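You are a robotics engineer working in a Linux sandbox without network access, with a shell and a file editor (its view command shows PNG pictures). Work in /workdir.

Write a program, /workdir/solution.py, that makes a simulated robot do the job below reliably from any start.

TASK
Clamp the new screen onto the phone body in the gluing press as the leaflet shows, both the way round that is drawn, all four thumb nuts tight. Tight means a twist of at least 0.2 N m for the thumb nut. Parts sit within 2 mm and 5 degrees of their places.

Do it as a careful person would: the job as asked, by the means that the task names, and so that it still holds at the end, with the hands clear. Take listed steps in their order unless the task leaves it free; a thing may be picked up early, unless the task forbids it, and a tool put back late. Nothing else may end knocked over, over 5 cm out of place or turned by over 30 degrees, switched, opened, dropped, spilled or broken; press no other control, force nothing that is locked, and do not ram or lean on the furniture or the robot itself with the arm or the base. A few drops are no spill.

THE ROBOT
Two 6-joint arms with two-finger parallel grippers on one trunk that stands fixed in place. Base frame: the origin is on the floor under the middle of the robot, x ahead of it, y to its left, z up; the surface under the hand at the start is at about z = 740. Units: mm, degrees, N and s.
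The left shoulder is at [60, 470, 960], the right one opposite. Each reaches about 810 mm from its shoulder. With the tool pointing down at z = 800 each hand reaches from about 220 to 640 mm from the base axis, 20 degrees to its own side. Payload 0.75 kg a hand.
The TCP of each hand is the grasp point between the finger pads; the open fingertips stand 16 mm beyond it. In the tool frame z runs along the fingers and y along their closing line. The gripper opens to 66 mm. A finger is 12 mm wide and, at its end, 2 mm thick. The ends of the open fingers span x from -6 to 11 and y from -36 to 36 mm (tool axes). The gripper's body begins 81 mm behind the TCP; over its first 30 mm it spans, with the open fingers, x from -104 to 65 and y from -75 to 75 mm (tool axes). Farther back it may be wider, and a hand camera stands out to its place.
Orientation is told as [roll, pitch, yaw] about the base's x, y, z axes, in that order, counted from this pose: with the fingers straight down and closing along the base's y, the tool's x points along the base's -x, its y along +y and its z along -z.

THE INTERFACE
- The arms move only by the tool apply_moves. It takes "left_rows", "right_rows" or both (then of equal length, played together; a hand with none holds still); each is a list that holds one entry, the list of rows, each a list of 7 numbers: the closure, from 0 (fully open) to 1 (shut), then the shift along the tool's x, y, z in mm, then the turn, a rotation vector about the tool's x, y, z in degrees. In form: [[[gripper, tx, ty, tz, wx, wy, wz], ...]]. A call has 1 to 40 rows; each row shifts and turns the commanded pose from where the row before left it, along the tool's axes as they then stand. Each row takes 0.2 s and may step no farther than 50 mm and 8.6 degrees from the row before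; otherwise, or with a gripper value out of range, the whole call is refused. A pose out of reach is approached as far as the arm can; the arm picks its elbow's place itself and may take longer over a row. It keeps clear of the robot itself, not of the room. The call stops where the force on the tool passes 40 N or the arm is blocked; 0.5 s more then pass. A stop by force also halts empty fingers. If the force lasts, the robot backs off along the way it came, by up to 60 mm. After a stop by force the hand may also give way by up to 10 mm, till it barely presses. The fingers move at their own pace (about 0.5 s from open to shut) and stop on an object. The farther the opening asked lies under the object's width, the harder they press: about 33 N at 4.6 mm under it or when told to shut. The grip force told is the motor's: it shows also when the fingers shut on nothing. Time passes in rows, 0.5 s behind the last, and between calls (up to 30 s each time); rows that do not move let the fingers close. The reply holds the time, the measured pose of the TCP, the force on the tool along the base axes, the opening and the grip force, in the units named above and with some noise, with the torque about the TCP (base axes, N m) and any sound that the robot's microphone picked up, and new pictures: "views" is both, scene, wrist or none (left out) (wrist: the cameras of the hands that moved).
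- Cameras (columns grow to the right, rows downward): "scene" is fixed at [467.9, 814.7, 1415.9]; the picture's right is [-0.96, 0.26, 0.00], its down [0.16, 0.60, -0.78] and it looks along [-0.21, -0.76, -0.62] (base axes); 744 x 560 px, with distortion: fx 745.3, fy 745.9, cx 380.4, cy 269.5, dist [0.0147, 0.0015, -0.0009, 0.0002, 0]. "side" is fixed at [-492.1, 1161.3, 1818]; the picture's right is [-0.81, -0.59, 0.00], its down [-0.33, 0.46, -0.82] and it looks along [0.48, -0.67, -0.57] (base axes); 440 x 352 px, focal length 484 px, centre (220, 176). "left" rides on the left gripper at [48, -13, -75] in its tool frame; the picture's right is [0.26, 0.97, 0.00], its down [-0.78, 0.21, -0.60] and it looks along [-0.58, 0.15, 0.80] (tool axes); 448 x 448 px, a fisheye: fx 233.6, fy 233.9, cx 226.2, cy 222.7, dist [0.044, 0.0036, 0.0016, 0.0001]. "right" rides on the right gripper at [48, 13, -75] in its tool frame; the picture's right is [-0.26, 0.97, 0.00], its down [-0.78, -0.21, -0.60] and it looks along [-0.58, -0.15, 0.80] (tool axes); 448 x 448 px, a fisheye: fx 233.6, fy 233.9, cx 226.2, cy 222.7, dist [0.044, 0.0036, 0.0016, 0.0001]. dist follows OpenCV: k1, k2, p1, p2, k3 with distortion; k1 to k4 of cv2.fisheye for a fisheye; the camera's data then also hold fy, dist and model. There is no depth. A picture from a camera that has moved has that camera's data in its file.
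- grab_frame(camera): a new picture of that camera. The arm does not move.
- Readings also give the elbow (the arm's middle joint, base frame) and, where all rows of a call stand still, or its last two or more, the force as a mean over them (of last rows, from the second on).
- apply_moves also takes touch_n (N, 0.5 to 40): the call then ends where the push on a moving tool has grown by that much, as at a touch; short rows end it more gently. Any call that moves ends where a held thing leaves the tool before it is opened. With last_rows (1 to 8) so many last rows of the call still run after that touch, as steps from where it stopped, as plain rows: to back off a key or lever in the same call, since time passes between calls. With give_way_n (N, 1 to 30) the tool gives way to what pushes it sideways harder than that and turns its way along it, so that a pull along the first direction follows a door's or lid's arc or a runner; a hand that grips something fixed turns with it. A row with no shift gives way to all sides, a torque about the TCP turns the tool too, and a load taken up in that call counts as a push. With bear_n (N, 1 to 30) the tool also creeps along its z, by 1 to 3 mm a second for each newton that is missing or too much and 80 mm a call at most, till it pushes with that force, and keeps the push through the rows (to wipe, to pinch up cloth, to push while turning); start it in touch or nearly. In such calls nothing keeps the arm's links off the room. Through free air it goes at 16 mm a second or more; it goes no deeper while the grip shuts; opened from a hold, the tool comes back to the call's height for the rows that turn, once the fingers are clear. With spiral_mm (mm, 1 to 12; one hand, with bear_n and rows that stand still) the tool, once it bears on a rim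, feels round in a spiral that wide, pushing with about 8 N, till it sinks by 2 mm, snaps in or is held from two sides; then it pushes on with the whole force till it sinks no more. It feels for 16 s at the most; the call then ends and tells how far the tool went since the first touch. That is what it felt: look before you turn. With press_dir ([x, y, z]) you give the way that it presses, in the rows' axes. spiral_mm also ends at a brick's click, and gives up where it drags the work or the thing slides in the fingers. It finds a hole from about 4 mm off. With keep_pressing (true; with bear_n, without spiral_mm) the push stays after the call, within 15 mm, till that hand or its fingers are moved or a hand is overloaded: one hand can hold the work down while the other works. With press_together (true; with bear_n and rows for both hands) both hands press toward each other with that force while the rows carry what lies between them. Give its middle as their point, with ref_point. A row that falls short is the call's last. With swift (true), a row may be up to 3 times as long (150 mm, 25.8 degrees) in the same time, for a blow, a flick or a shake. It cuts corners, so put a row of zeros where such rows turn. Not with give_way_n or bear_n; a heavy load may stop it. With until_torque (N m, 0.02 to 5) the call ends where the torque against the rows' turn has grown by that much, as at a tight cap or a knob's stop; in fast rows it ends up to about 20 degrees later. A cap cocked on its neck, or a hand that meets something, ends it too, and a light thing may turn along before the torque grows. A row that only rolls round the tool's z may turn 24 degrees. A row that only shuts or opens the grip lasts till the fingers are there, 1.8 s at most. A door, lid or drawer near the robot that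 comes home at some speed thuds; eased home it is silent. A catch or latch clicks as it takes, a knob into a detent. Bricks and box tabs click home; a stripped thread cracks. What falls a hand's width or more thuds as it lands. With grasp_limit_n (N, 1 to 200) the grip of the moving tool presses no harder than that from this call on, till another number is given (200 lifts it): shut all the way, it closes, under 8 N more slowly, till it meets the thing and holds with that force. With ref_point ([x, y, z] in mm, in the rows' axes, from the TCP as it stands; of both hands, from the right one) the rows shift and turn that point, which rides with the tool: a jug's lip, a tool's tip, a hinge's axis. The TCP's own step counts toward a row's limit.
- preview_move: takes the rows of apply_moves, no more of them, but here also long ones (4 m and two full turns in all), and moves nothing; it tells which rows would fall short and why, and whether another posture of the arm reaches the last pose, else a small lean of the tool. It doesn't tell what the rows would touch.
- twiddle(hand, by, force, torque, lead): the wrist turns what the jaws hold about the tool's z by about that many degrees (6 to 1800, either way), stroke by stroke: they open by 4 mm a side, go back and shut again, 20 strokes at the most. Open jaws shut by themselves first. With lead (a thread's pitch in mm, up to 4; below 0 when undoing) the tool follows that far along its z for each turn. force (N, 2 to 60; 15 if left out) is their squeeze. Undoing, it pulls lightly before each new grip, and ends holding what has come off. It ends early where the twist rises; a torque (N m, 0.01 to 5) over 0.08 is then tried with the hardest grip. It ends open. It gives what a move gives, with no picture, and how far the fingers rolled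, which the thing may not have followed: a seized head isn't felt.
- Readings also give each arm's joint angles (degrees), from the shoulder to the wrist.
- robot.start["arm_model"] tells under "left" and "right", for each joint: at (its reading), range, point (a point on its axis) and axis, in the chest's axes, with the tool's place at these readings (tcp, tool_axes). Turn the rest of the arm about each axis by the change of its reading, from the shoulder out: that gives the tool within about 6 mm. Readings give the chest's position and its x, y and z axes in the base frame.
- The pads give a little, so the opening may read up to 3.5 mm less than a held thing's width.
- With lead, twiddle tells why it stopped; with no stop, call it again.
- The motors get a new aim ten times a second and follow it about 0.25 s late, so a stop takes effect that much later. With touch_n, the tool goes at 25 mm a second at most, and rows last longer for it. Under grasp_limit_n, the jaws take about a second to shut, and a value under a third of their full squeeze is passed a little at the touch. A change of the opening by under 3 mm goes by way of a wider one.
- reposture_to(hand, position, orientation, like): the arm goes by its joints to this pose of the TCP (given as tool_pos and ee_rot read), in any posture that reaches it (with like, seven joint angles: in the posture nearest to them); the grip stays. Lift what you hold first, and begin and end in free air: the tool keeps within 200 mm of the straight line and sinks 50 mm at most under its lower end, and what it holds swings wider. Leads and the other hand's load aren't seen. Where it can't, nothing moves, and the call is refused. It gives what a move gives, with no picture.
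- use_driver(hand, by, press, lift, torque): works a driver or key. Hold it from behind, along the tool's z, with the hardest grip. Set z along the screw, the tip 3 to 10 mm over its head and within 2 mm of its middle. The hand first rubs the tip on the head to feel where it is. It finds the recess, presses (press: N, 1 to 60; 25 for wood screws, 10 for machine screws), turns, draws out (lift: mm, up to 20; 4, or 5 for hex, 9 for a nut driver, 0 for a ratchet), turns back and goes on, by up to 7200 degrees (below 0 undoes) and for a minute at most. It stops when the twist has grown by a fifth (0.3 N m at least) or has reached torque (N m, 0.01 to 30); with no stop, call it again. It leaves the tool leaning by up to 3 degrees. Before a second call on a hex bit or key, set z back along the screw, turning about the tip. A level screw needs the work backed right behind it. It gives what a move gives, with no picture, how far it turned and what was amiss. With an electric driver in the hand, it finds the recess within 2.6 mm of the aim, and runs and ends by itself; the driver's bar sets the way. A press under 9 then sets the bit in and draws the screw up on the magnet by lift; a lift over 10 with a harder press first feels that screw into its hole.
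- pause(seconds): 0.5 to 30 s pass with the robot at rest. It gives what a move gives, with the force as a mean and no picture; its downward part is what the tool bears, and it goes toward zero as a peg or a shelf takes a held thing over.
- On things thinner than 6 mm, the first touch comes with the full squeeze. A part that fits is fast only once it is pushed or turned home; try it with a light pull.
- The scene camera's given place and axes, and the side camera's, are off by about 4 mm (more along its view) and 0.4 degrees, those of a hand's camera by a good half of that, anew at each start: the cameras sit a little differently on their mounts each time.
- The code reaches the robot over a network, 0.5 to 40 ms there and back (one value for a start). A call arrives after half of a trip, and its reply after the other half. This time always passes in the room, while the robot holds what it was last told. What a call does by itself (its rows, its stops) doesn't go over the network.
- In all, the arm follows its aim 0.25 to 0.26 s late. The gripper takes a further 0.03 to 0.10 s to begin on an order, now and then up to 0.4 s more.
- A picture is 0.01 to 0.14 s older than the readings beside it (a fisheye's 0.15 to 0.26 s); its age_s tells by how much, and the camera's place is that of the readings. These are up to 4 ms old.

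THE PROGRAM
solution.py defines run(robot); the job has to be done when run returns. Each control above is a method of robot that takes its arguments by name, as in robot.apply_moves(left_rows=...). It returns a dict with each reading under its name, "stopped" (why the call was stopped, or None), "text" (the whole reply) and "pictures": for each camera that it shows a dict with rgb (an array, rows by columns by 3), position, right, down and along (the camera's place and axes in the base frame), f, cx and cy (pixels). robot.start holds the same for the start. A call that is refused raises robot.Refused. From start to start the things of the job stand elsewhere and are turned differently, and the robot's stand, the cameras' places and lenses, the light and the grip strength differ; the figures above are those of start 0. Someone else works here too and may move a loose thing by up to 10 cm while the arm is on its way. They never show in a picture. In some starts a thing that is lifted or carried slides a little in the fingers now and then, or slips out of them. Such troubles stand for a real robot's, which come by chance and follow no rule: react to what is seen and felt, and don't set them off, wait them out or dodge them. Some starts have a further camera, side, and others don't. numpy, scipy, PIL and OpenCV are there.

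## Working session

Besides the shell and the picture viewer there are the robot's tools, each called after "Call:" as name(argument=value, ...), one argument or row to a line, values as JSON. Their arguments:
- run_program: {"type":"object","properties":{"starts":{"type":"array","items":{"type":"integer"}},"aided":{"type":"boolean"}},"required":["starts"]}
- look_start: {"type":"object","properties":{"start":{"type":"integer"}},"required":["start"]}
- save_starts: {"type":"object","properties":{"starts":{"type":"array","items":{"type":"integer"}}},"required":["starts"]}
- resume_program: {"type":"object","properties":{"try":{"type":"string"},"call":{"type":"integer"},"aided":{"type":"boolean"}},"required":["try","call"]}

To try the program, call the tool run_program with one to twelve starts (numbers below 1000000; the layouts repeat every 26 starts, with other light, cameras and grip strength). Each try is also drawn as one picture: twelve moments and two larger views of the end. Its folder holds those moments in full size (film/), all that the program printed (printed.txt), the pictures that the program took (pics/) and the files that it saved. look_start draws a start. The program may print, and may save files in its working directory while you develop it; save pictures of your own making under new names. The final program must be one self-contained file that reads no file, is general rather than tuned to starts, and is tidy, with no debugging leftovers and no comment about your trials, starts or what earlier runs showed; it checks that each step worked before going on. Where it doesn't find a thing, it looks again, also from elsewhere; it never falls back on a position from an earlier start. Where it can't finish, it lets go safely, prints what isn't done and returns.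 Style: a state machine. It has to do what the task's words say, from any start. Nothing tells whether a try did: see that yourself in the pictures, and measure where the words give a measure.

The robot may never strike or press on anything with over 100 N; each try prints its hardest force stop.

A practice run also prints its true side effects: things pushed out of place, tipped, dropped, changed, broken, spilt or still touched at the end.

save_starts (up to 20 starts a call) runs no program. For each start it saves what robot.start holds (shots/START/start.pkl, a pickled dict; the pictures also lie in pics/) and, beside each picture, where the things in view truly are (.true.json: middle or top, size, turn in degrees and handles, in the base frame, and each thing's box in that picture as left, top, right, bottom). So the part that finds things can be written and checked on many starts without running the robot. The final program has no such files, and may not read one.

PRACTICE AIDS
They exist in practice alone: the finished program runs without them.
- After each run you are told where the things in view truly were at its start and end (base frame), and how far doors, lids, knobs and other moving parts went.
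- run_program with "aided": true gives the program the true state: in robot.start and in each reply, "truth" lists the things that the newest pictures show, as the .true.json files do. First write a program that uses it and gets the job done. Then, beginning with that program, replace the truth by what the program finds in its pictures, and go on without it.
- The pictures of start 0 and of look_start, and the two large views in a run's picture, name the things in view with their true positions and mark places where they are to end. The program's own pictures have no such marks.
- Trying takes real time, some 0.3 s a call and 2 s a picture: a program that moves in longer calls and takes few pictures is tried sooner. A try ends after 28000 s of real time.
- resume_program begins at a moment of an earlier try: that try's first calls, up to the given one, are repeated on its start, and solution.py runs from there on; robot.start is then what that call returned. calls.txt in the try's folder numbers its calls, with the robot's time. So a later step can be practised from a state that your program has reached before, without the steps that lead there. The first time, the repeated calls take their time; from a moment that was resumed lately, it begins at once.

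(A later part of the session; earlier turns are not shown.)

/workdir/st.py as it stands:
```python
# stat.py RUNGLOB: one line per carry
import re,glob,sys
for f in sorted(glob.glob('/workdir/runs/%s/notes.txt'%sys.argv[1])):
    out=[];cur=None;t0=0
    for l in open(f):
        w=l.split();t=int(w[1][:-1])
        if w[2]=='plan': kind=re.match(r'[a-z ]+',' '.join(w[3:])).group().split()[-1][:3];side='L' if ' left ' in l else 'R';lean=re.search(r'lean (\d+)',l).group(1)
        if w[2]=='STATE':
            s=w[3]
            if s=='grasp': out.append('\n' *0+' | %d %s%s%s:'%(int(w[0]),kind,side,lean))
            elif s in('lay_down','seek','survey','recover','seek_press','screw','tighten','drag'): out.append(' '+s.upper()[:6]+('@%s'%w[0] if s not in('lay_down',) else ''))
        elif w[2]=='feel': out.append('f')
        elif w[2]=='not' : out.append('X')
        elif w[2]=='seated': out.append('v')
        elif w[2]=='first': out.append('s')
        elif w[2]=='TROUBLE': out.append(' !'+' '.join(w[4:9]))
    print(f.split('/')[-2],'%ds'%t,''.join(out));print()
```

```bash
cd /workdir && cp -r src /tmp/src_v5 && python st.py '019*' | cut -c1-260 && cat src/i_job.py
```

```text
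019_start10 629s  SURVEY@2 | 12 bloR0:fv SEEK@38 SEEK@40 | 44 bloR33:ffffv | 74 bloR7: LAY_DO | 93 bloR21:fv | 123 bloR21: LAY_DO | 140 bloL7:fv | 165 padL14:v SEEK@187 SEEK@189 SEEK@191 SEEK@193 SEEK@195 SEEK@197 SEEK@199 SEEK@201 SEEK@203 SEEK@205 SEEK@207 S

019_start11 716s  SURVEY@2 | 12 bloR7:v | 35 bloL14:v | 59 bloR21:v | 83 bloL27:fv | 111 padL0:v | 130 bodL0:v | 150 scrL0:XXv | 186 padL0:v | 209 plaL0:v | 233 wasR0: LAY_DO | 250 wasL0:v | 279 wasR0: !right arm was stopped: stopped RECOVE@296 SEEK@300 | 304 

019_start14 870s  SURVEY@2 | 12 bloR21:fv | 35 bloL27:fv | 60 bloR27:Xfv | 90 bloR14: LAY_DO | 111 bloL14:v | 140 padL39: LAY_DO | 158 padL39:v | 182 bodL0: LAY_DO !left arm was stopped: stopped RECOVE@189 SEEK@193 | 195 bodL39:v | 214 scrL33:XXXv | 251 padL33

019_start15 851s  SURVEY@2 | 12 bloR0:fffv | 39 bloR7:v | 62 bloR21:v | 85 bloR0: LAY_DO | 103 bloL14:v | 124 padL21:fv | 148 bodL0: LAY_DO | 182 bodL21:Xfv | 212 scrL21:Xv | 243 padL21: !fingers missed the silicone pad RECOVE@250 | 253 padL21:XXX !left arm wa

019_start17 1808s  SURVEY@2 | 13 bloL14:v | 37 bloR21:fv | 65 bloL21:fv | 97 bloR27: LAY_DO | 118 bloL33:v | 139 padL7:ffffXv | 182 bodL7:v | 216 scrL7:v | 235 padL7:XXXXv | 290 plaL7:ffffXXv | 337 wasR7:v | 360 wasR21: LAY_DO | 379 wasL0:v | 408 wasR21: LAY_D

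019_start18 1583s  SURVEY@2 | 12 bloR0:v | 35 bloR14:v | 57 bloR0: LAY_DO | 76 bloL7:v | 102 bloR0: LAY_DO | 123 bloL0:v | 147 padL14:ffffXv | 188 bodL14:v | 209 scrL14:v | 230 padL14:XXXXXv | 290 plaL14:v | 313 wasR0:fv | 341 wasR7:v | 366 wasR0: LAY_DO | 385

019_start19 1528s  SURVEY@2 | 12 bloR7:fffv SEEK@42 SEEK@44 SEEK@47 | 51 bloL0: !corner block is not where RECOVE@52 SEEK@55 | 60 bloL7:v | 88 bloR27:ffv !corner block is out of RECOVE@112 SURVEY@114 | 124 bloR0: LAY_DO | 143 bloL0:v | 166 padL0: !silicone pad

019_start22 514s  SURVEY@2 | 12 bloR0: LAY_DO | 31 bloL0:fv | 55 bloR7:fv | 80 bloR7: LAY_DO | 100 bloL0:Xv SURVEY@129 SURVEY@137 SURVEY@146 SURVEY@155

019_start23 1541s  SURVEY@2 | 13 bloL0:v | 34 bloL14:fv | 60 bloR21:fv | 86 bloR0: LAY_DO | 104 bloL0:v | 131 padL0:v | 154 bodL0:fv | 178 scrL0:XXv | 212 padL0:XXv | 250 plaL0:v | 276 wasR14: LAY_DO | 294 wasL0:v | 330 wasR14:fv | 363 wasL14:v | 390 wasR21:v 

019_start24 1638s  SURVEY@2 | 13 bloL0:fv | 38 bloL7:v | 60 bloR21:v | 83 bloR14:fv | 109 padL0:v | 134 bodL0:v | 154 scrL0:v | 176 padL7:v | 199 plaL0:v | 223 wasR7:Xv | 250 wasL14:fffv | 278 wasR14:fXffffXfffXfXXXXX LAY_DO | 394 wasL0:v | 428 wasR14: LAY_DO 

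019_start25 1537s  SURVEY@2 | 12 bloR0:v | 31 bloR14:v | 53 bloR0: LAY_DO | 73 bloL7:v | 96 bloR0: LAY_DO | 113 bloL0:v | 135 padL14:v | 157 bodL7:v | 185 scrL7:v | 212 padL14:Xv | 245 plaL14:fv | 275 wasR7:v | 299 wasR0: LAY_DO | 319 wasL7:v | 348 wasR0: LAY_

019_start6 1566s  SURVEY@2 | 12 bloR0:fv | 37 bloR0:v | 59 bloR7:v | 85 bloR0: LAY_DO | 103 bloL7:v | 127 padL21:XfXfv | 173 bodL21:Xv | 204 scrL21:v | 225 padL21:Xv | 256 plaR7:v | 285 wasR0:v | 312 wasR0: LAY_DO | 330 wasL7:fv | 355 wasR0:fv | 385 wasR14: LA



# ---------------------------------------------------------------- the job

@dataclass
class Plan:
    """One carry: a thing, the arm and grasp for it, and a place in the press or a spot to take it anew from."""
    cost: float
    thing: Thing
    side: str
    grasp: np.ndarray
    width: float
    place: Thing = None
    spot: np.ndarray = None


class Job:
    """A state machine: each state is a method that returns the next."""
    PARK = {"left": hand_at(280, 380, 960), "right": hand_at(280, -380, 960)}
    RELAY_COST = 6.0
    PATIENCE = 12                   # setbacks in a row before giving up
    SNUG, TIGHT, AIMED = 0.1, 0.27, 0.35    # twists of a nut (N m): run down, tight with a margin, and aimed for

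    def __init__(self, robot):
        self.world = World()
        self.bench = Bench(self.world)
        self.arms = {side: Arm(robot, side, self.world) for side in HANDS}
        self.arm = self.plan = self.hold = self.lost = self.nut = None
        self.parked, self.mishaps, self.shelves = set(), {side: [] for side in HANDS}, []
        self.snug, self.tried, self.tight = [], [], []
        self.press_known = self.hold_clear = False
        self.surveys = self.setbacks = 0

    def run(self):
        state = self.begin
        while state:
            snapshot(self, state)  # DEV
            try:
                state = state()
            except Trouble as trouble:
                note("TROUBLE", trouble, show=True)  # DEV
                self.setbacks += 1
                state = self.recover if self.setbacks < self.PATIENCE + 4 else None
        for step in STEPS:
            left = [place for place in step if place not in (self.tight if place.kind is NUT else self.bench.placed)]
            if left:
                print(f"Not done: {len(left)} x {left[0].kind.name}")

    # ------------------------------------------------------------ helpers

    def open_places(self):
        return next((left for step in STEPS for left in [[p for p in step if p not in self.bench.placed]] if left), [])

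    def planner(self, *but):
        return Planner(self.world, self.bench.heights(but), self.mishaps)

    def travel(self, goal, look=False):
        """Go to a pose over everything that is in the way."""
        arm, points = self.arm, hand_points(max(self.arm.opening, WIDE * (1 - self.arm.closure)))
        if self.hold is not None:
            points = np.vstack([points, carry(self.hold, wireframe(self.plan.thing.kind.pieces, 10))])
        self.parked.discard(arm.side)
        arm.move(*self.planner().route(arm.side, arm.tool, within_reach(arm.side, goal, REACH + 3), points), look=look)
        arm.get_in_step()

    def look_from(self, stand):
        """Go to a stand, raised as far as what is under it needs, and look for the press."""
        stand = within_reach(self.arm.side, stand, REACH)
        if self.hold is None:
            self.arm.closure = 0.0
        room = clearance(self.planner().roomy, stand[None], hand_points(WIDE))[0]
        self.travel(shifted(stand, np.clip(15 - room, 0, 80) * UP), look=True)
        view = self.see() if self.hold is None else self.see_hold()
        return view, self.see_press(view, strays=(0, 4, 12))

    def use(self, side):
        """Work with this arm from now on; the other keeps out of its way."""
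        for other in HANDS:
            if other != side and other not in self.parked:
                self.arm = self.arms[other]
                self.arm.closure = 0.0
                self.travel(self.PARK[other])
                self.parked.add(other)
        self.arm = self.arms.get(side, self.arm)

    def see(self):
        return self.bench.see(self.arm.view())

    def see_press(self, view, placing=None, strays=(0, 4)):
        """Take in where the press stands; placing is a place whose part was just put in."""
        bench, share = self.bench, 0.0
        if self.press_known:
            placed = list(bench.placed.values())
            if placing and placing.kind is PLATE:
                placed.append(placing)
            glass = next((t.pose for t in placed if t.kind is PLATE), None)
            if self.hold is not None and self.plan.thing.kind is PLATE:
                glass = inv(bench.press) @ self.arm.tool @ self.hold
            eye = inv(self.world.expect(view, "press")[0])[:3, 3]
            share = bench.follow(view, "press", assembly(placed, glass, eye), strays)
        for find in bench.find(view, PRESS)[:1] if share < 0.6 else ():
            if find.fit.share > 0.7 and find.fit.count > 110 and (not share or apart(find.thing.pose, bench.press) > 6):
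                bench.adopt(view, "press", find)
                self.press_known = True
                return True
        return share > 0

    def jolt(self):
        """The press stands loose, so any touch may shift it."""
        self.world.doubt("press", spread(1.5, 1.5, 0, 0, 0, 0.7))

    def gripping(self, width):
        return abs(self.arm.opening - width + 1) < 4.5

    def clamped(self, lying):
        """A thing's pose in the tool's frame once the fingers have centred it from where it lay."""
        off = motion_of(lying @ self.plan.grasp)
        return motion(off * (1, 0, 1, 0.5, 1, 0)) @ inv(self.plan.grasp)

    def overhang(self):
        """How far the fingertips stand below the held thing's underside."""
        tips = np.vstack(fingers(self.arm.opening))
        return -carry(inv(self.hold), tips)[:, 2].min()

    def see_hold(self):
        """Take in how the thing sits in the fingers, where it may have slid; gives the view without it."""
        view = self.see()
        kind, back = self.plan.thing.kind, inv(self.world.mount[self.arm.side])
        if not self.gripping(self.plan.width):
            raise Trouble(f"the {kind.name} is not in the fingers")
        view.either_way = kind is WASHER
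        model, roll = (washer_in_shade, 12) if kind is WASHER else (kind, 1)
        X0, A = back @ self.hold, adjoint(inv(self.hold) @ pose(p=TIP))
        swung = lambda a, b: X0 @ motion(A @ (0, 0, 0, a * DEG, b * DEG, 0))
        fit = view.fit(model, X0, A @ spread(2, 0.5, 1.5, roll / 2, 3, 0.7) @ A.T,
                       view.search(model, [X0], lattice(4.5, 1.5, (-3, 0, 3))), (4, 3, 2, 2))
        if fit.share < 0.7:
            pitches = np.arange(-30, 31, 6) if kind.small else np.arange(-18, 19, 2)
            starts = [swung(a, b) for a in (range(-24, 25, 12) if kind is WASHER else (0,)) for b in pitches]
            slid = view.fit(model, X0, A @ spread(5, 0.5, 3, roll / 2, 10, 0.7) @ A.T,
                            view.search(model, starts, lattice(7.5, 1.5, (-3, 0, 3))), (4, 3, 2, 2))
            fit = slid if slid.share > fit.share + 0.1 else fit
        trace(view, "hold", kind, fit, motion_of(inv(X0) @ fit.X))  # DEV
        self.hold_clear = fit.share > 0.6
        if fit.share > 0.45:
            self.hold = inv(back) @ fit.X
        view.either_way = False
        return view.without(back @ self.hold, kind.patch if kind is PLATE else kind.pieces)

    # ------------------------------------------------------------ finding and choosing

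    def begin(self):
        for side, arm in self.arms.items():
            self.bench.calibrated[side] = self.world.calibrate(arm.view())
            arm.get_in_step()
        return self.survey

    def survey(self):
        """Look over the table with both hands' cameras, from other places each time."""
        bench = self.bench
        self.surveys += 1
        if self.surveys > 3:
            return self.finish
        dx, dy = ((0, 0), (30, 50), (-30, -50))[self.surveys - 1]
        bench.loose = []
        for side, stands in (("left", ((-70, 0, 12), (-200, 0, 0), (-130, 190, 5), (-50, 190, 15))),
                             ("right", ((-70, -70, 15), (-140, -220, 5), (-30, -270, 20)))):
            self.use(side)
            for x, y, lean in stands:
                x0, y0 = bench.press[:2, 3] if self.press_known else (480, 60)
                view, _ = self.look_from(hand_at(max(x0 + x + dx, 240), y0 + y + dy, 915, lean))
                bench.chart(view, bench.press[:2, 3] if self.press_known else (x0, y0))
                bench.gather(view, PARTS)
        wanted = [place.kind for step in STEPS for place in step if place not in bench.placed]
        ranked = sorted(bench.loose, key=lambda thing: 0.6 * bench.overlaps(thing) - thing.merit)
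        bench.loose = [thing for kind in PARTS for thing in [t for t in ranked if t.kind is kind][:wanted.count(kind)]]
        note("loose", [(t.kind.name[-5:], t.pose[:3, 3].round().tolist(), round(float(t.merit), 1)) for t in bench.loose])  # DEV
        return self.choose if self.press_known else self.survey

    def spots(self, kind):
        """Where a thing may be set down to be taken anew: on the plate or where it lay, or on a free stand."""
        if not kind.small:
            return [T @ A for shelf, T in self.shelves if shelf is PAD and kind is not PLATE for A in PAD.alike()]
        beds = [t.pose @ pose(p=(0, 0, 8)) for t in self.bench.loose if t.kind is PLATE]
        beds += [T for shelf, T in self.shelves if shelf is PLATE]
        turns = np.arange(12 if kind.period else 1) * 30 * DEG
        spots = [T @ pose(rz(a), (x, 0, 0)) for T in beds[:1] for x in (-72, 72) for a in turns]
        return [T for T in spots if all(apart(T, t.pose) > 45 for t in self.bench.loose if t.kind.small)]

    def best_plan(self, first=None):
        """Share out the step's things among its places; gives the carry of first, or else the cheapest."""
        places, planner = self.open_places(), self.planner()
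        kind = places[0].kind
        poses, widths = grasps(kind)
        steep = np.abs(poses[:, 2, 2]) < np.cos(STEEP)
        things = [thing for thing in self.bench.loose if thing.kind is kind]
        takes = [self.planner(thing).takes(kind, thing.pose) for thing in things]
        puts = [2 * planner.puts(kind, self.bench.press @ place.pose) for place in places]
        spots = [(T, planner.puts(kind, T) + self.RELAY_COST, planner.takes(kind, T)) for T in self.spots(kind)]

        def carry_of(i, j):
            ways = [(takes[i] + puts[j], places[j], None)]
            ways += [(takes[i] + np.where(steep, 2 * self.RELAY_COST, down) + (up + puts[j]).min(), None, T)
                     for T, down, up in spots]
            costs, place, spot = min(ways, key=lambda way: way[0].min())
            arm, k = np.unravel_index(costs.argmin(), costs.shape)
            return Plan(min(costs.min(), NEVER), things[i], HANDS[arm], poses[k], widths[k], place, spot)

        table = [[carry_of(i, j) for j in range(len(places))] for i in range(len(things))]
        costs = [[plan.cost - 2 * NEVER * (plan.thing is first) for plan in row] for row in table]
        plan = min((table[i][j] for i, j in zip(*linear_sum_assignment(costs))), key=lambda p: (p.thing is not first, p.cost))
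        note("plan", kind.name, plan.thing.pose[:3, 3], plan.side, "cost %.1f lean %.0f width %.0f" % (plan.cost, lean_of(plan.grasp) / DEG, plan.width), "place" if plan.place else "spot", (plan.place.pose if plan.place else plan.spot)[:2, 3])  # DEV
        return plan

    def choose(self):
        """Pick what comes next: a nut to run down, a part to fetch, or a nut to tighten, crosswise and twice round."""
        if self.setbacks >= self.PATIENCE:
            return self.finish
        places, nuts = self.open_places(), [STEPS[-1][k] for k in (0, 2, 1, 3)]
        self.nut = next((nut for nut in nuts if nut in self.bench.placed and nut not in self.snug), None)
        if self.nut:
            return self.screw
        if not places:
            self.nut = min((nut for nut in nuts if self.tight.count(nut) < 2), key=self.tried.count, default=None)
            return self.tighten if self.nut else self.finish
        if not any(thing.kind is places[0].kind for thing in self.bench.loose):
            return self.survey
< truncated lines 253-344 >
...arm.aim(goal, foot, across=2.5, lean=2.5, yaw=4)
        arm.lower(shifted(goal, -8 * UP), foot, push=5)
        note("   laid at", arm.miss(goal, foot))  # DEV
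        T = arm.tool @ self.hold
        thing = Thing(kind, pose(rz(yaw_of(T) * (kind.period > 0)), T[:3, 3]))
        self.let_go(plan.width)
        self.bench.loose.append(thing)
        if self.setbacks >= self.PATIENCE:
            return self.finish
        self.plan = self.best_plan(thing)
        return self.approach if self.plan.cost < NEVER else self.choose

    def let_go(self, width, look=False):
        arm = self.arm
        arm.relax()
        self.hold = None
        arm.jaws(gape(width))
        arm.rise(35, look=look)

    def insert(self):
        """Bring the thing over its place, aim it by eye, and lower it."""
        plan, arm, bench = self.plan, self.arm, self.bench
        kind, planner, place = plan.thing.kind, self.planner(), bench.press @ plan.place.pose
        tool, cost = planner.best_hold(arm.side, kind, shifted(place, 3 * UP), self.hold, plan.width)
        if kind is NUT:
            tool = next(iter(planner.stroke(arm.side, shifted(place, 3 * UP), self.hold)), tool)
        if cost >= NEVER:
            self.setbacks += 1
            return self.lay_down
        seat = shifted(inv(bench.press) @ tool @ self.hold, -3 * UP)
        goal = lambda z: shifted(bench.press @ seat @ inv(self.hold), (z - seat[2, 3]) * UP)
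        self.travel(goal(kind.gate + 25), look=True)
        if not self.see_press(self.see_hold()):
            return self.seek_press
        above = max(kind.gate, seat[2, 3] + 2) + 9
        for attempt in range(4):
            arm.move(within_reach(arm.side, goal(above), REACH + 3), speed=60, look=True)
            self.see_press(self.see_hold())
            stray = arm.aim(goal(kind.gate), self.hold[:3, 3], 1.0, *((2.0, 2.0) if kind.small else (1.2, 0.6)), least=1.5)
            if stray < 1.5 + attempt / 2 and (self.catch_thread(goal(kind.gate), 1.5 + attempt) if kind is NUT
                                              else self.sink(goal, seat[2, 3])):
                note("   seated", arm.miss(goal(seat[2, 3]), self.hold[:3, 3]))  # DEV
                self.let_go(plan.width, look=True)
                return self.check
            note("   not in", arm.miss(goal(kind.gate), self.hold[:3, 3]))  # DEV
            arm.move(within_reach(arm.side, goal(above + 10), REACH + 3), speed=60)
        self.setbacks += 1
        return self.insert if self.setbacks % 2 and self.setbacks < self.PATIENCE else self.lay_down

    def sink(self, goal, seat):
        """Work the held thing down to its seat, or till the fingertips touch; goal gives the tool's pose for a height."""
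        arm, kind, foot = self.arm, self.plan.thing.kind, self.hold[:3, 3]
        lowest = seat + max(0, self.overhang())
        coax = lambda T, slack: arm.lower(T, foot, slack) or (arm.feel(T, foot, slack) and arm.lower(T, foot, slack))
        if kind.gate - lowest < 5 and not kind.small:
            arm.lower(goal(lowest - 2), foot, push=3)
            self.see_press(self.see_hold())
            miss = arm.miss(goal(lowest), self.hold[:3, 3])
            self.jolt()
            return np.hypot(*miss[:2]) < 1.2 + self.setbacks / 8 and abs(miss[5]) < 1.2
        home = coax(goal(max(kind.gate - 4, lowest)), 1.0)
        if home:
            if kind.gate - lowest > 10:
                arm.move(goal(lowest + 3), speed=30, free=False)
            arm.lower(goal(lowest - 2), foot, push=5)
            home = self.washer_on() if kind is WASHER else arm.miss(goal(lowest), foot)[2] > -1.8 or coax(goal(lowest), 1.8)
        self.jolt()
        return home

    def washer_on(self):
        """Whether the held washer is round its stud; one that has caught on the tip swings or slides in the fingers."""
        self.see_press(self.see_hold())
        T = inv(self.bench.press @ self.plan.place.pose) @ self.arm.tool @ self.hold
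        note("   washer at", T[:3, 3], lean_of(T) / DEG, self.hold_clear)  # DEV
        return T[2, 3] < 8.5 and lean_of(T) < 15 * DEG

    def catch_thread(self, start, wobble):
        """Set the held nut on its stud, turn it on while circling it ever wider, and try it with a light pull."""
        arm = self.arm
        self.jolt()
        if arm.lower(shifted(start, -5 * UP), self.hold[:3, 3]):
            return False
        stroke = self.planner().stroke(arm.side, start @ self.hold, self.hold)
        radii = wobble * np.sin(np.linspace(0, np.pi, len(stroke)))
        arm.trace([swung(shifted(T, -5 * UP), r * np.array([np.cos(0.8 * k), np.sin(0.8 * k), 0]))
                   for k, (T, r) in enumerate(zip(stroke, radii))], free=False)
        note("   first stroke", len(stroke), arm.miss(start, self.hold[:3, 3])[:3], arm.twist)  # DEV
        height = arm.tool[2, 3]
        arm.rise(12, free=False)
        note("   pulled up", arm.tool[2, 3] - height, arm.opening)  # DEV
        return arm.tool[2, 3] - height < 4 and self.gripping(self.plan.width)

    def seating(self, place, heights):
        """How far a part lies from its place (shift and turn), or None if the present picture does not show it there."""
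        kind, view = place.kind, self.see()
        self.see_press(view, place)
        press = self.world.expect(view, "press")[0]
        X0 = press @ place.pose
        view = view.without(press, POSTS if kind not in (WASHER, NUT) else STUD_ENDS * (kind is WASHER), 1)
        play = 2 if kind.period else 0.8
        fit = view.fit(kind, X0, spread(play, play, 4, 1.5, 1.5, 3 if kind.period else 0.01),
                       view.search(kind, [X0], lattice(1.5 * play, play * 0.75, heights)), (4, 3, 2, 2))
        trace(view, "check", kind, fit, motion_of(inv(X0) @ fit.X))  # DEV
        if fit.share < 0.5 or fit.count < 18:
            return None
        off, level = motion_of(inv(X0) @ fit.X), [0, 1, 5]
        if abs(off[2]) < 2.5 and not kind.small:
            off[level] = np.linalg.solve(fit.info[np.ix_(level, level)] + np.eye(3), (fit.info @ off)[level])
        return off

    def accept(self, place, off):
        """Count a part as placed if it lies no farther than this from its place; tells whether it does."""
        unguided = place.kind is PAD and place.pose[2, 3] > BASE_TOP
        if (off is None or np.hypot(*off[:2]) > (1.6 if unguided else 2.5) or np.linalg.norm(off[3:]) > 4 * DEG
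                or off[2] > {NUT: 11, WASHER: 6, BLOCK: 3.5}.get(place.kind, 2.5)):
            return False
        self.bench.placed[place] = Thing(place.kind, place.pose @ motion(off * (1, 1, 0, 0, 0, 1) * unguided))
        self.setbacks = self.surveys = 0
        return True

    def check(self):
        """See that the thing sits in its place, from elsewhere too if need be."""
        place, arm, bench = self.plan.place, self.arm, self.bench
        for look, aside in enumerate(((0, 0), (-20, 15), (10, -30))):
            if place.kind is WASHER and look == 1:
                self.tamp(place)
            elif look:
                self.look_from(shifted(arm.tool @ pose(p=(*aside, 0)), 10 * UP))
            off = self.seating(place, (4, 7, 10) if place.kind is NUT else (0, 3, 6, 9))
            if self.accept(place, off):
                return self.choose
        if off is None:
            self.lost = Thing(place.kind, bench.press @ place.pose)
            return self.seek
        self.setbacks += 1
        bench.loose.append(Thing(place.kind, bench.press @ place.pose @ motion(off), fallen=True))
        return self.choose

    def tamp(self, place):
        """Press down a washer that may hang on its stud's tip, with a fingertip on either side of the stud."""
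        arm = self.arm
        top = carry(self.bench.press @ place.pose, (0, 0, 3.8))
        goal = shifted(arm.tool, top - carry(arm.tool, TIP))
        arm.jaws(13)
        arm.move(shifted(goal, 24 * UP), speed=60)
        arm.aim(shifted(goal, 8 * UP), TIP, across=1.2)
        arm.lower(goal, TIP, push=8)
        self.jolt()
        self.let_go(self.plan.width, look=True)

    # ------------------------------------------------------------ the nuts

    def straddle(self):
        """Bring the open fingers round the nut; gives its stroke in the press's frame, and its height over its seat."""
        bench = self.bench
        side, hold, stroke = self.planner(self.nut).best_stroke(bench.press @ self.nut.pose, self.arm.side)
        note("   stroke of", len(stroke), side, "lean %.0f" % (lean_of(hold) / DEG), self.nut.pose[:2, 3])  # DEV
        if len(stroke) < 3:
            raise Trouble("the thumb nut is out of reach")
        stroke = inv(bench.press) @ stroke
        self.use(side)
        self.arm.closure = 1 - gape(NUT_WIDTH) / WIDE
        self.travel(shifted(bench.press @ stroke[0], 32 * UP), look=True)
        height = self.nut_height((0, 3, 6, 9), 0 if self.nut in self.snug else 4)
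        self.come_round(shifted(bench.press @ stroke[0], height * UP))
        return stroke, height

    def nut_height(self, heights, otherwise):
        off = self.seating(self.nut, heights)
        return max(otherwise if off is None else off[2], 0)

    def grip_nut(self, squeeze, height):
        """Close on the nut; gives its pose in the tool's frame, where the fingers have centred it."""
        self.jolt()
        self.arm.jaws(0, squeeze)
        if not self.gripping(NUT_WIDTH):
            raise Trouble("the fingers missed the thumb nut")
        hold = inv(self.arm.tool) @ shifted(self.bench.press @ self.nut.pose, height * UP)
        note("   grip", self.arm.opening, carry(hold, (0, 0, 9)))  # DEV
        return shifted(hold, -carry(hold, (0, 0, 9)) * (0, 1, 0))

    def screw(self):
        """Run the nut down its stud with a light grip, stroke by stroke, till it is snug."""
        stroke, height = self.straddle()
        arm, arc = self.arm, (len(stroke) - 1) * NOTCH
        notches = np.arange(len(stroke))[::-3 if lean_of(stroke[0]) < 5 * DEG else -2][::-1]
        at = lambda k: shifted(self.bench.press @ stroke[k], height * UP)
        for _ in range(int(11 * 2 * np.pi / arc) + 1):
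            hold = self.grip_nut(12, height)
            turns = [arm.tool @ hold @ pose(rz(-a), -PITCH * a / (2 * np.pi) * UP) @ inv(hold) for a in notches * NOTCH]
            if arm.trace(turns, free=False, swift=True, until_torque=self.SNUG) or arm.twist > self.SNUG:
                break
            note("   turned", arm.twist, arm.lag() / DEG, arm.miss(turns[-1], TIP)[:3])  # DEV
            height = max(height - PITCH * arc / (2 * np.pi), 0)
            arm.relax()
            arm.jaws(gape(NUT_WIDTH))
            arm.trace([at(k) for k in (*notches[::-1], 0)], free=False, swift=True, look=True)
            height = self.nut_height((height - 1.5, height + 1.5), height)
            miss = arm.miss(at(0), TIP)
            note("   back", height, miss)  # DEV
            if miss[2] > 4:
                self.come_round(at(0))
            elif np.hypot(*miss[:2]) > 2.5 or miss[2] < -2.5:
                arm.aim(at(0), TIP, across=1.8, lean=2.5, yaw=4)
                arm.lower(at(0), TIP, slack=1.5, push=5)
        else:
            raise Trouble("the thumb nut does not come to its seat")
        note("   snug", arm.twist, joints(arm.side, arm.read)[5] / DEG)  # DEV
        self.let_go(NUT_WIDTH, look=True)
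        if self.nut_height((0, 3, 6), height) < 3.5:
            self.snug.append(self.nut)
        else:
            self.setbacks += 1
        arm.get_in_step()
        return self.choose

    def tighten(self):
        """Turn the nut on in small steps with the hardest grip, till the wrist feels that it is tight."""
        self.tried.append(self.nut)
        stroke, _ = self.straddle()
        arm, turned, firm = self.arm, 0.0, 0
        hold = self.grip_nut(NUT.squeeze, 0)
        while firm < 5 and turned < min((len(stroke) - 1) * NOTCH, 120 * DEG):
            step = np.clip((self.AIMED + 0.03 - arm.twist) / 0.12, 1, 4) * DEG
            arm.send([arm.command @ hold @ pose(rz(-step)) @ inv(hold)])
            note("   tighten %.1f" % (turned / DEG), arm.twist, arm.lag() / DEG, joints(arm.side, arm.read)[5] / DEG, arm.opening)  # DEV
            turned, firm = turned + step, firm + (arm.twist > self.TIGHT) + 2 * (arm.twist > self.AIMED)
        twist = arm.twist
        self.let_go(NUT_WIDTH)
        if firm >= 5:
            self.tight.append(self.nut)
            self.setbacks = 0
        else:
            self.setbacks += 0.5
            if twist < self.SNUG:
                self.snug.remove(self.nut)
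        return self.choose

    # ------------------------------------------------------------ when something went wrong

    def seek(self):
        """Look for a thing that fell, was moved or lies askew, round where it last was."""
        bench, lost = self.bench, self.lost
        self.setbacks += 1
        for dx, dy in ((-90, 0), (-50, 60), (-110, -70)):
            view, _ = self.look_from(hand_at(max(lost.pose[0, 3] + dx, 230), lost.pose[1, 3] + dy, 885))
            if bench.gather(view, [lost.kind], (0, 1, 16, 32, 48)):
                break
        for thing, place in itertools.product(list(bench.loose), self.open_places()):
            if thing.kind is place.kind and apart(thing.pose, bench.press @ place.pose) < 12:
                note("   in place?", place.pose[:2, 3])  # DEV
                if self.accept(place, self.seating(place, (4, 7, 10) if place.kind is NUT else (0, 3, 6, 9))):
                    bench.loose.remove(thing)
        return self.choose

    def seek_press(self):
        """With a part in hand, look for the press from higher up; it may have been moved."""
        self.setbacks += 1
        x, y = self.bench.press[:2, 3]
        for dx, dy in ((-110, 0), (-110, 70), (-110, -70)):
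            if self.look_from(hand_at(x + dx, y + dy, 915, 5))[1]:
                return self.insert if self.setbacks < self.PATIENCE else self.lay_down
        return self.lay_down

    def recover(self):
        """Come clear, and go on with what the hand still holds, or look for what it has lost."""
        arm = self.arm
        self.mishaps[arm.side].append(arm.tool)
        self.jolt()
        if self.hold is not None:
            kind = self.plan.thing.kind
            self.lost = Thing(kind, arm.tool @ self.hold)
            arm.jaws(0, kind.squeeze)
            if self.gripping(self.plan.width) and self.setbacks < self.PATIENCE + 2:
                arm.rise(30)
                arm.get_in_step()
                return self.insert if self.plan.place and self.setbacks < self.PATIENCE else self.lay_down
        lost, self.hold = self.hold is not None, None
        arm.jaws(max(arm.opening + 13, WIDE * (1 - arm.closure)))
        arm.rise(40)
        arm.get_in_step()
        return self.seek if lost else self.choose

    def finish(self):
        """Take both hands clear."""
        self.use(None)


def run(robot):
    Job(robot).run()
```

```bash
cd /workdir && sed -n 228,325p src/i_job.py
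```

```text
        self.plan = self.best_plan()
        return self.approach if self.plan.cost < NEVER else self.survey

    # ------------------------------------------------------------ carrying a part

    def approach(self):
        """Look at the thing from just above, and plan anew with what is seen."""
        plan, bench = self.plan, self.bench
        thing = plan.thing
        self.use(plan.side)
        self.arm.closure = 1 - gape(plan.width + 6) / WIDE
        self.travel(shifted(thing.pose @ plan.grasp, 50 * UP), look=True)
        view = self.see()
        find = bench.locate(view, thing)
        if not find:
            bench.loose.remove(thing)
            self.lost = thing
            return self.seek
        bench.adopt(view, "thing", find)
        note("   found off by", self.world.pose["thing"][:3, 3] - thing.pose[:3, 3], "lean %.0f" % (lean_of(self.world.pose["thing"]) / DEG))  # DEV
        if not thing.kind.period:
            self.world.respin("thing", yaw_of(thing.pose) - yaw_of(self.world.pose["thing"]))
        thing.pose = self.world.pose["thing"]
        self.plan = self.best_plan(thing)
        if self.plan.cost >= NEVER:
            raise Trouble(f"the {thing.kind.name} is out of reach")
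        if self.plan.side == plan.side:
            return self.grasp
        self.mishaps[plan.side].append(thing.pose @ plan.grasp)
        return self.approach

    def grasp(self):
        """Come down round the thing, close on it and lift it."""
        plan, arm, world = self.plan, self.arm, self.world
        thing, kind = plan.thing, plan.thing.kind
        goal = lambda: world.pose["thing"] @ plan.grasp
        arm.closure = 1 - gape(plan.width) / WIDE
        above = shifted(goal(), (kind.band[1] - kind.band[0] + 12) * UP)
        if np.linalg.norm(turn_vector(above[:3, :3].T @ arm.tool[:3, :3])) > 20 * DEG:
            self.travel(above, look=True)
        else:
            arm.move(above, look=True)
        if not self.bench.follow(self.see(), "thing", kind):
            raise Trouble(f"the {kind.name} is not where it was")
        thing.pose = world.pose["thing"]
        stacked = thing.fallen and not kind.small and thing.pose[2, 3] > TABLE + 20
        deeper = (2 if thing.pose[2, 3] < kind.rest else 0.7) if kind is WASHER else -1.2 * stacked
        self.come_round(shifted(goal(), -deeper * UP), 0.8 if stacked else 2)
        lying, height = inv(arm.tool) @ thing.pose, arm.tool[2, 3]
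        arm.jaws(0, kind.squeeze)
        note("   gripped", arm.opening, motion_of(plan.grasp @ lying) / [1, 1, 1, DEG, DEG, DEG])  # DEV
        if not self.gripping(plan.width):
            raise Trouble(f"the fingers missed the {kind.name}")
        self.hold = self.clamped(lying)
        self.bench.loose.remove(thing)
        arm.rise(28, look=True)
        if arm.tool[2, 3] < height + 8:
            self.hold = None
            raise Trouble(f"the {kind.name} does not come up")
        self.see_hold()
        if not kind.small and not thing.fallen:
            self.shelves.append((kind, thing.pose))
        note("   overhang", self.overhang())  # DEV
        askew = not self.hold_clear or abs(self.hold[1, 2]) > np.sin(9 * DEG)
        if plan.place and kind is WASHER and self.setbacks < 4 and (askew or self.overhang() > 5.5):
            self.setbacks += 1
            return self.lay_down
        return self.insert if plan.place else self.lay_down

    def come_round(self, goal, too_deep=2):
        """Bring the open fingers down to a grasp, anew if they end too deep or beside it."""
        for _ in range(4):
            self.arm.move(shifted(goal, 8 * UP), speed=60)
            self.arm.aim(goal, TIP, across=1.4, lean=2.0, yaw=2.0)
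            self.arm.lower(goal, TIP, push=5)
            miss = self.arm.miss(goal, TIP)
            if miss[2] < too_deep and np.hypot(*miss[:2]) < 2.6:
                break

    def lay_down(self):
        """Set the thing on a spot, or else back where it lay, to be taken anew."""
        plan, arm, kind, planner = self.plan, self.arm, self.plan.thing.kind, self.planner()
        spots = [plan.spot] if plan.spot is not None else self.spots(kind) * kind.small or [plan.thing.pose]
        goal, cost = min((planner.best_hold(arm.side, kind, T, self.hold, plan.width) for T in spots), key=lambda way: way[1])
        if cost >= NEVER:
            goal = plan.thing.pose @ plan.grasp
            if plan.spot is not None:
                goal = shifted(goal, plan.spot[:3, 3] - plan.thing.pose[:3, 3])
        foot = self.hold[:3, 3]
        self.travel(shifted(goal, 22 * UP))
        arm.move(shifted(goal, 7 * UP), speed=60)
        arm.aim(goal, foot, across=2.5, lean=2.5, yaw=4)
        arm.lower(shifted(goal, -8 * UP), foot, push=5)
        note("   laid at", arm.miss(goal, foot))  # DEV
        T = arm.tool @ self.hold
        thing = Thing(kind, pose(rz(yaw_of(T) * (kind.period > 0)), T[:3, 3]))
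        self.let_go(plan.width)
        self.bench.loose.append(thing)
```

```bash
cd /workdir && cat src/f_find.py; cat st.py seg.py show2.py | head -120
```

```text
# ---------------------------------------------------------------- what is on the table

# Colours as lightness in per cent of the table's, and as the two tints less the table's.
TINTS = {
    "black": lambda L, a, b: L < 55,
    "brass": lambda L, a, b: (b > 34) & (a < -16) & (a > -75),
    "white": lambda L, a, b: (L > 108) & (np.abs(b + 2) < 13) & (a < -8) & (a > -28),
    "red": lambda L, a, b: (a < -60) & (b < 35),
    "orange": lambda L, a, b: (a < -55) & (b > 38),
    "green": lambda L, a, b: (a > 26) & (b > 12),
}
CELL, CORNER, CELLS = 2.0, np.array([100.0, -700.0]), (700, 450)
LEAFLET_WIDTH, TABLE_DEPTH = 416.0, 190.0
STAND_FRONT, STAND_TOP = 195.0, 825.0


def tinted(view, kind):
    """Masks of the kind's colour; a second, stricter one tells black things from their shadows."""
    return [TINTS[kind.tint](*view.tints)] + [view.tints[0] < 42] * (kind.tint == "black")


def cells(points):
    """The column and row of each point in a map of the table."""
    return np.clip(np.round((points[..., :2] - CORNER) / CELL), 0, (CELLS[1] - 1, CELLS[0] - 1)).astype(np.int32)


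@dataclass
class Find:
    """A thing seen in a picture: the guess that the fit began from, and how its colour fills and surrounds it."""
    thing: Thing
    guess: np.ndarray
    doubt: np.ndarray
    fit: Fit
    inside: float
    around: float


class Leaflet:
    """A tent card behind the work; its frame is at the middle of its foot, with x pointing back."""

    def __init__(self, slope, aside):
        self.slope, self.aside = slope, aside
        self.pose, self.sightings = None, []
        sheet, raised = oblong(330, LEAFLET_WIDTH, 0, centre=(165, 0)), pose(ry(-slope))
        edges = drawn(sheet, 8, (-0.15, 0.35, 0.2))
        self.corners, self.model = carry(raised, sheet), flat(edges[edges.point[:, 0] < 270].moved(raised))

    def sight(self, view, camera, work):
        """Look for it behind this point; its pose is the median of all sightings."""
        guess = pose(p=(work[0] + 85, work[1] + self.aside, TABLE))
        X0 = inv(camera) @ guess
        X = view.search(self.model, [X0 @ pose(rz(a * DEG)) for a in (-2, 0, 2)], lattice(90, 4))
        fit = view.fit(self.model, X0, spread(50, 50, 1.5, 0.4, 0.4, 1.5), X)
        if fit.share > 0.55 and fit.count > 30 and np.linalg.eigvalsh(fit.info[:2, :2])[0] > 0.5:
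            T = camera @ fit.X
            self.sightings.append((*T[:2, 3], yaw_of(T)))
        x, y, yaw = np.median(self.sightings or [(*guess[:2, 3], 0)], axis=0)
        self.pose = pose(rz(yaw), (x, y, TABLE))


class Bench:
    """The loose parts, the parts that are in the press, and the leaflets that stand behind them."""

    def __init__(self, world):
        self.world = world
        self.loose, self.placed = [], {}
        self.table_colour, self.calibrated = {}, {}
        self.leaflets = Leaflet(62.8 * DEG, 0), Leaflet(60 * DEG, -560)
        self.backdrop = np.full(CELLS, TABLE - 5, np.float32)

    @property
    def press(self):
        return self.world.pose["press"]

    def see(self, view):
        """Ready a picture for use: leave out the fingers, and measure its colours against the table's."""
        side = view.side
        if not self.calibrated.get(side) and view.opening > WIDE - 3:
            self.calibrated[side] = self.world.calibrate(view)
        view = view.without(inv(self.world.mount[side]), fingers(view.opening))
        if side not in self.table_colour:
            ground, usable, _ = self.ground(view, TABLE)
            colour = view.colour[usable & (np.abs(ground[..., 0] - 430) < 180)]
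            green = (colour[:, 0] > 30) & (np.abs(colour[:, 1] - 18) < 12) & (np.abs(colour[:, 2] - 9) < 14)
            self.table_colour[side] = np.median(colour[green], axis=0)
        L, a, b = self.table_colour[side]
        view.tints = 100 * view.colour[..., 0] / L, view.colour[..., 1] - a, view.colour[..., 2] - b
        return view

    def ground(self, view, z):
        """Where each pixel's ray meets this height, whether it does so steeply enough, and the area it covers."""
        camera = self.world.camera(view)
        rays = view.rays() @ camera[:3, :3].T
        steep, height = np.maximum(-rays[..., 2], 0.05), camera[2, 3] - z
        return (camera[:3, 3] + rays * (height / steep)[..., None], (view.free > 0) & (steep > 0.4),
                (height / view.lens["f"]) ** 2 / steep ** 3)

    def chart(self, view, work):
        """Take in where the leaflets stand behind this point of the table, and map their heights."""
        camera = self.world.camera(view)
        row, column = np.indices(CELLS)
        ground = np.dstack([CORNER + CELL * np.dstack([column, row]), np.full(CELLS, TABLE)])
        self.backdrop = np.full(CELLS, TABLE - 5, np.float32)
        for leaflet in self.leaflets:
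            leaflet.sight(view, camera, work)
            depth, lane, _ = np.moveaxis(carry(inv(leaflet.pose), ground), -1, 0)
            under = (depth > 0) & ((np.abs(lane) < LEAFLET_WIDTH / 2) | (depth > TABLE_DEPTH))
            self.backdrop[under] = np.maximum(self.backdrop, TABLE + depth * np.tan(leaflet.slope))[under]

    def heights(self, but=()):
        """A map of how high everything stands, with small margins; but lists loose things and places to leave out."""
        heights = grown(self.backdrop, 1)
        heights[:, :cells(np.array([STAND_FRONT, 0]))[0]] = STAND_TOP
        standing = ([(PRESS, self.press)] + [(t.kind, self.press @ t.pose) for place, t in self.placed.items() if place not in but]
                    + [(t.kind, t.pose) for t in self.loose if t not in but])
        pieces = [carry(T, piece) for kind, T in standing for piece in kind.pieces]
        things = np.zeros(CELLS, np.float32)
        for piece in sorted(pieces, key=lambda piece: piece[:, 2].max()):
            cv2.fillConvexPoly(things, cv2.convexHull(cells(piece)), float(piece[:, 2].max()))
        return np.maximum(heights, things)

    @staticmethod
    def patch_match(view, kind, X):
        """How well the kind's colour fills its patch at this pose, and how far it runs on round the patch."""
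        patch = view.outline(X, kind.patch)
        inside, around = grown(patch, -1) & view.free, (grown(patch, 5) - grown(patch, 2)) & view.free
        if not inside.any() or not around.any():
            return 0.0, 0.0
        return max(((mask[inside > 0].mean(), mask[around > 0].mean()) for mask in tinted(view, kind)),
                   key=lambda match: match[0] - match[1])

    def examine(self, view, kind, mark, reach, rest, fallen=False):
        """A find of a thing whose patch lies within reach of this point of the room; a fallen one may lie askew."""
        back = inv(self.world.camera(view))
        about = lambda R, point: pose(R, point - R @ kind.mark)
        gap = max(3, 300 / kind.radius) * DEG
        turns = np.arange(0, kind.period or gap, gap)
        X = view.search(kind, [back @ about(rz(a), mark) for a in turns], lattice(reach, 2.5))
        T = inv(back) @ X
        mark, R = carry(T, kind.mark), T[:3, :3]
        ray = (mark - inv(back)[:3, 3]) / (mark[2] - inv(back)[2, 3])
        level = [back @ about(R @ rz(a * gap), mark + ray * dz) for a in ((-0.7, 0, 0.7) if kind.period else (0,))
                 for dz in ((-5, 0, 5) if kind.small else (-14, -7, 0, 7, 14))]
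        X = view.search(kind, level, lattice(3, 1.5))
        T, doubt, fit = self.weigh(view, kind, X, rest, 0.7)
        askew = []
        if kind.small and fit.share < (0.9 if np.linalg.norm(X[:3, 3]) < 220 else 0.65 * (kind is NUT or fallen)):
            askew = [back @ about(turn(lean * DEG * axis) @ R, mark)
                     for axis in ring(1, 0, 12) for lean in ((43, 25) if kind is NUT else (15,))]
        elif fallen and not kind.small:
            askew = [X @ motion(np.array([0, 0, dz, roll * DEG, pitch * DEG, yaw * DEG])) for dz, roll, pitch, yaw
                     in itertools.product((-6, 0, 6), (-10, 0, 10), (-10, -5, 0, 5, 10), (-3, 0, 3))]
        if askew:
            other = self.weigh(view, kind, view.search(kind, askew, lattice(3 if kind.small else 6, 1.5)), rest, 10)
            if other[2].share > fit.share + 0.12 and (lean_of(inv(back) @ other[2].X) > 7 * DEG or not kind.small):
                T, doubt, fit = other
        inside, around = self.patch_match(view, kind, fit.X)
        trace(view, "find", kind, fit, inside - around)  # DEV
        merit = fit.share + inside - around - np.linalg.norm(fit.X[:3, 3]) / 1000
        return Find(Thing(kind, inv(back) @ fit.X, merit, fallen), T, doubt, fit, inside, around)

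    def weigh(self, view, kind, X, rest, lean):
        """Fit a thing from this start, knowing only about how high it rests and how far it may lean."""
        T = self.world.camera(view) @ X
        T[2, 3] = rest
        doubt = spread(15, 15, 0.2, 0.1, 0.1, 6) if kind is PRESS else spread(15, 15, 5, lean, lean, 6 if kind.period else 0.01)
        self.world.suppose("thing", T, doubt)
        X0, S, _ = self.world.expect(view, "thing")
        return T, doubt, view.fit(kind, X0, S, X, (4, 3, 2, 2) if lean < 1 or kind.small else (7, 5, 4, 3, 2, 2))

    def find(self, view, kind, raised=0):
        """The things of this kind that the view shows, the clearest first; fallen ones are sought raised by so much."""
        rest = kind.rest + raised
        ground, usable, area = self.ground(view, rest + kind.mark[2])
        marks, finds = [], []
        for mask in tinted(view, kind):
            count, label = cv2.connectedComponents((mask & usable).astype(np.uint8))
            total = np.bincount(label.ravel(), area.ravel(), count)
            marks += [np.average(ground[label == k], 0, area[label == k])
                      for k in np.flatnonzero((total[1:] > kind.area[0]) & (total[1:] < kind.area[1])) + 1]
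        for mark in marks:
            known = any(np.hypot(*(carry(find.thing.pose, kind.mark) - mark)[:2]) < 15 for find in finds)
            if 180 < mark[0] < 800 and abs(mark[1]) < 600 and not known:
                find = self.examine(view, kind, mark, 18 if kind in (PAD, PLATE) else 5, rest, raised > 0)
                match = find.inside - find.around
                if find.fit.count > 20 and find.fit.share > 0.55 and match > 0.5 and find.fit.share + match > 1.3:
                    finds.append(find)
        return sorted(finds, key=lambda find: -find.thing.merit)

    def locate(self, view, thing):
        """A find of a listed thing from close by, or None."""
        kind = thing.kind
        find = self.examine(view, kind, carry(thing.pose, kind.mark), 23, max(thing.pose[2, 3], kind.rest), thing.fallen)
        share = find.fit.share
        finds = [find] if find.fit.count > 30 and share > 0.55 and (share + find.inside > 1.35 or share > 0.8) else []
        if not finds or share < 0.75:
            finds += [find for find in self.find(view, kind) if apart(find.thing.pose, thing.pose) < 28 + 0.3 * kind.radius]
        return max(finds, key=lambda find: find.thing.merit, default=None)

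    def adopt(self, view, slot, find):
        """Follow this find from now on."""
        self.world.suppose(slot, find.guess, find.doubt)
        self.world.absorb(view, slot, find.fit)

    def gather(self, view, kinds, raised=(0,)):
        """List the things that the view shows, if they rest on something; tells whether any was new."""
        known, back = len(self.loose), inv(self.world.camera(view))
        for leaflet in self.leaflets:
            view = view.without(back @ leaflet.pose, [leaflet.corners], 1)
        heights = self.heights(but=[thing for thing in self.loose if thing.kind in kinds])
        for kind, by in itertools.product(kinds, raised):
            for find in self.find(view, kind, by):
                (column, row), r = cells(find.thing.pose[:3, 3]), int(kind.radius / CELL)
                around = heights[max(row - r, 0):row + r, max(column - r, 0):column + r]
                if heights[row, column] - 8 < find.thing.pose[2, 3] < (around.max() + 20 if by else np.inf):
                    self.enter(find.thing)
        return len(self.loose) > known

    def enter(self, thing):
        """List a loose part, unless it is listed from a better picture or lies in the press."""
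        near = lambda T: apart(T, thing.pose) < 0.5 * thing.kind.radius + 22
        placed = list(self.placed.values())
        if any(t.kind is thing.kind and near(self.press @ t.pose) for t in placed if t.kind.small or t is placed[-1]):
            return
        same = [t for t in self.loose if t.kind is thing.kind and near(t.pose)]
        thing.pose[2, 3] = max(thing.pose[2, 3], thing.kind.rest - 2)
        if all(t.merit < thing.merit for t in same):
            self.loose = [t for t in self.loose if t not in same] + [thing]

    def overlaps(self, thing):
        """Whether a small thing lies within a large one's outline, and so may only be a part of that."""
        return thing.kind.small and any((np.abs(inv(t.pose) @ thing.pose[:, 3])[:2] < t.kind.corners.max(0)[:2]).all()
                                        for t in self.loose if not t.kind.small)

    def follow(self, view, slot, kind, strays=(0, 4)):
        """Look for a thing where it is expected, then as if it had strayed by so many mm, and take in what is seen.

        Gives the share of its edges that showed, or 0 if they were too few.
        """
        X0, known, _ = self.world.expect(view, slot)
        best = needed = None
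        for stray in strays:
            doubt = spread(stray, stray, 0, 0, 0, 0.5 * stray * (kind.period > 0))
            S = known + doubt
            reach = np.clip(3 * np.sqrt(S[0, 0] + S[1, 1]), 4, 18 + 2 * stray * (not kind.small))
            swing = min(3 * np.sqrt(S[5, 5]), 12 * DEG) * (kind.period > 0)
            n, lift = int(swing * kind.radius / 2), min(reach / 3, 4)
            starts = [X0 @ pose(rz(swing * k / max(n, 1))) for k in range(-n, n + 1)]
            X = view.search(kind, starts, lattice(reach, max(1.5, reach / 18), (-lift, 0, lift)))
            fit = view.fit(kind, X0, S, X, (4, 3, 2, 2))
            if best is None or fit.count > 1.15 * best.count + 10 * (slot == "press"):
                best, needed = fit, doubt
            if best.share > (0.6 if slot == "press" else 0.7):
                break
        trace(view, "follow", kind, best, motion_of(inv(X0) @ best.X))  # DEV
        share, count = (0.35, 35) if slot == "press" else (0.55, 20)
        if best.share < share or best.count < count:
            return 0.0
        self.world.doubt(slot, needed)
        self.world.absorb(view, slot, best)
        return best.share
# stat.py RUNGLOB: one line per carry
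import re,glob,sys
for f in sorted(glob.glob('/workdir/runs/%s/notes.txt'%sys.argv[1])):
    out=[];cur=None;t0=0
    for l in open(f):
        w=l.split();t=int(w[1][:-1])
        if w[2]=='plan': kind=re.match(r'[a-z ]+',' '.join(w[3:])).group().split()[-1][:3];side='L' if ' left ' in l else 'R';lean=re.search(r'lean (\d+)',l).group(1)
        if w[2]=='STATE':
            s=w[3]
            if s=='grasp': out.append('\n' *0+' | %d %s%s%s:'%(int(w[0]),kind,side,lean))
            elif s in('lay_down','seek','survey','recover','seek_press','screw','tighten','drag'): out.append(' '+s.upper()[:6]+('@%s'%w[0] if s not in('lay_down',) else ''))
        elif w[2]=='feel': out.append('f')
        elif w[2]=='not' : out.append('X')
        elif w[2]=='seated': out.append('v')
        elif w[2]=='first': out.append('s')
        elif w[2]=='TROUBLE': out.append(' !'+' '.join(w[4:9]))
    print(f.split('/')[-2],'%ds'%t,''.join(out));print()
# seg.py run a b: compact notes
import sys,glob,re
for arg in sys.argv[1:]:
    run,a,b=arg.split(':')
    if '_' not in run: run=sorted(glob.glob('runs/*_start'+run))[-1][5:]
    print('==',arg)
    for l in open(f'runs/{run}/notes.txt'):
        n=int(l.split()[0])
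        if int(a)<=n<=int(b):
            l=re.sub(r'^(\d+) \d+s +',r'\1 ',l.rstrip());l=re.sub(r'(\d\.\d)\d',r'\1',l) if not re.search('hold|follow|check|tighten|turned',l) else l
            print(re.sub(r' +',' ',l).replace('[ ','[').replace(' ]',']')[:150])
# show2.py run:n[z] ...: pictures of several runs, smaller
exec(open('fw.py').read())
ims=[];C={}
for a in sys.argv[1:]:
    run,n=a.split(':');z='z' in n;nom='n' in n;n=int(n.strip('zn'))
    if '_' not in run: run=sorted(glob.glob('runs/*_start'+run))[-1][5:]
    if run not in C: C[run]=log(run),stream(f'runs/{run}/keep.pkl')
    L,K=C[run];o=unpack(L[n])
    for side,p in o['pictures'].items():
        if side not in HANDS: continue
        marks=[(*d['marks'],'%s %.2f %s'%(d['what'],d['share'],'%.2f'%d['extra'] if d['what']=='find' else '')) for t,k,d in K if k==n and t=='trace' and d['side']==side and not nom]
        im=overlay(p['rgb'],marks,2.5)[225:225+500,310:310+500].copy() if z else overlay(p['rgb'],marks,500/448)[:500,:500].copy()
        cv2.putText(im,a,(5,490),0,.7,(0,255,255),2);ims.append(im)
c=3 if len(ims)>4 or len(ims)==3 else 2 if len(ims)>1 else 1
while len(ims)%c: ims.append(ims[0]*0)
cv2.imwrite('v/s.png',np.vstack([np.hstack(ims[i:i+c]) for i in range(0,len(ims),c)]))
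```

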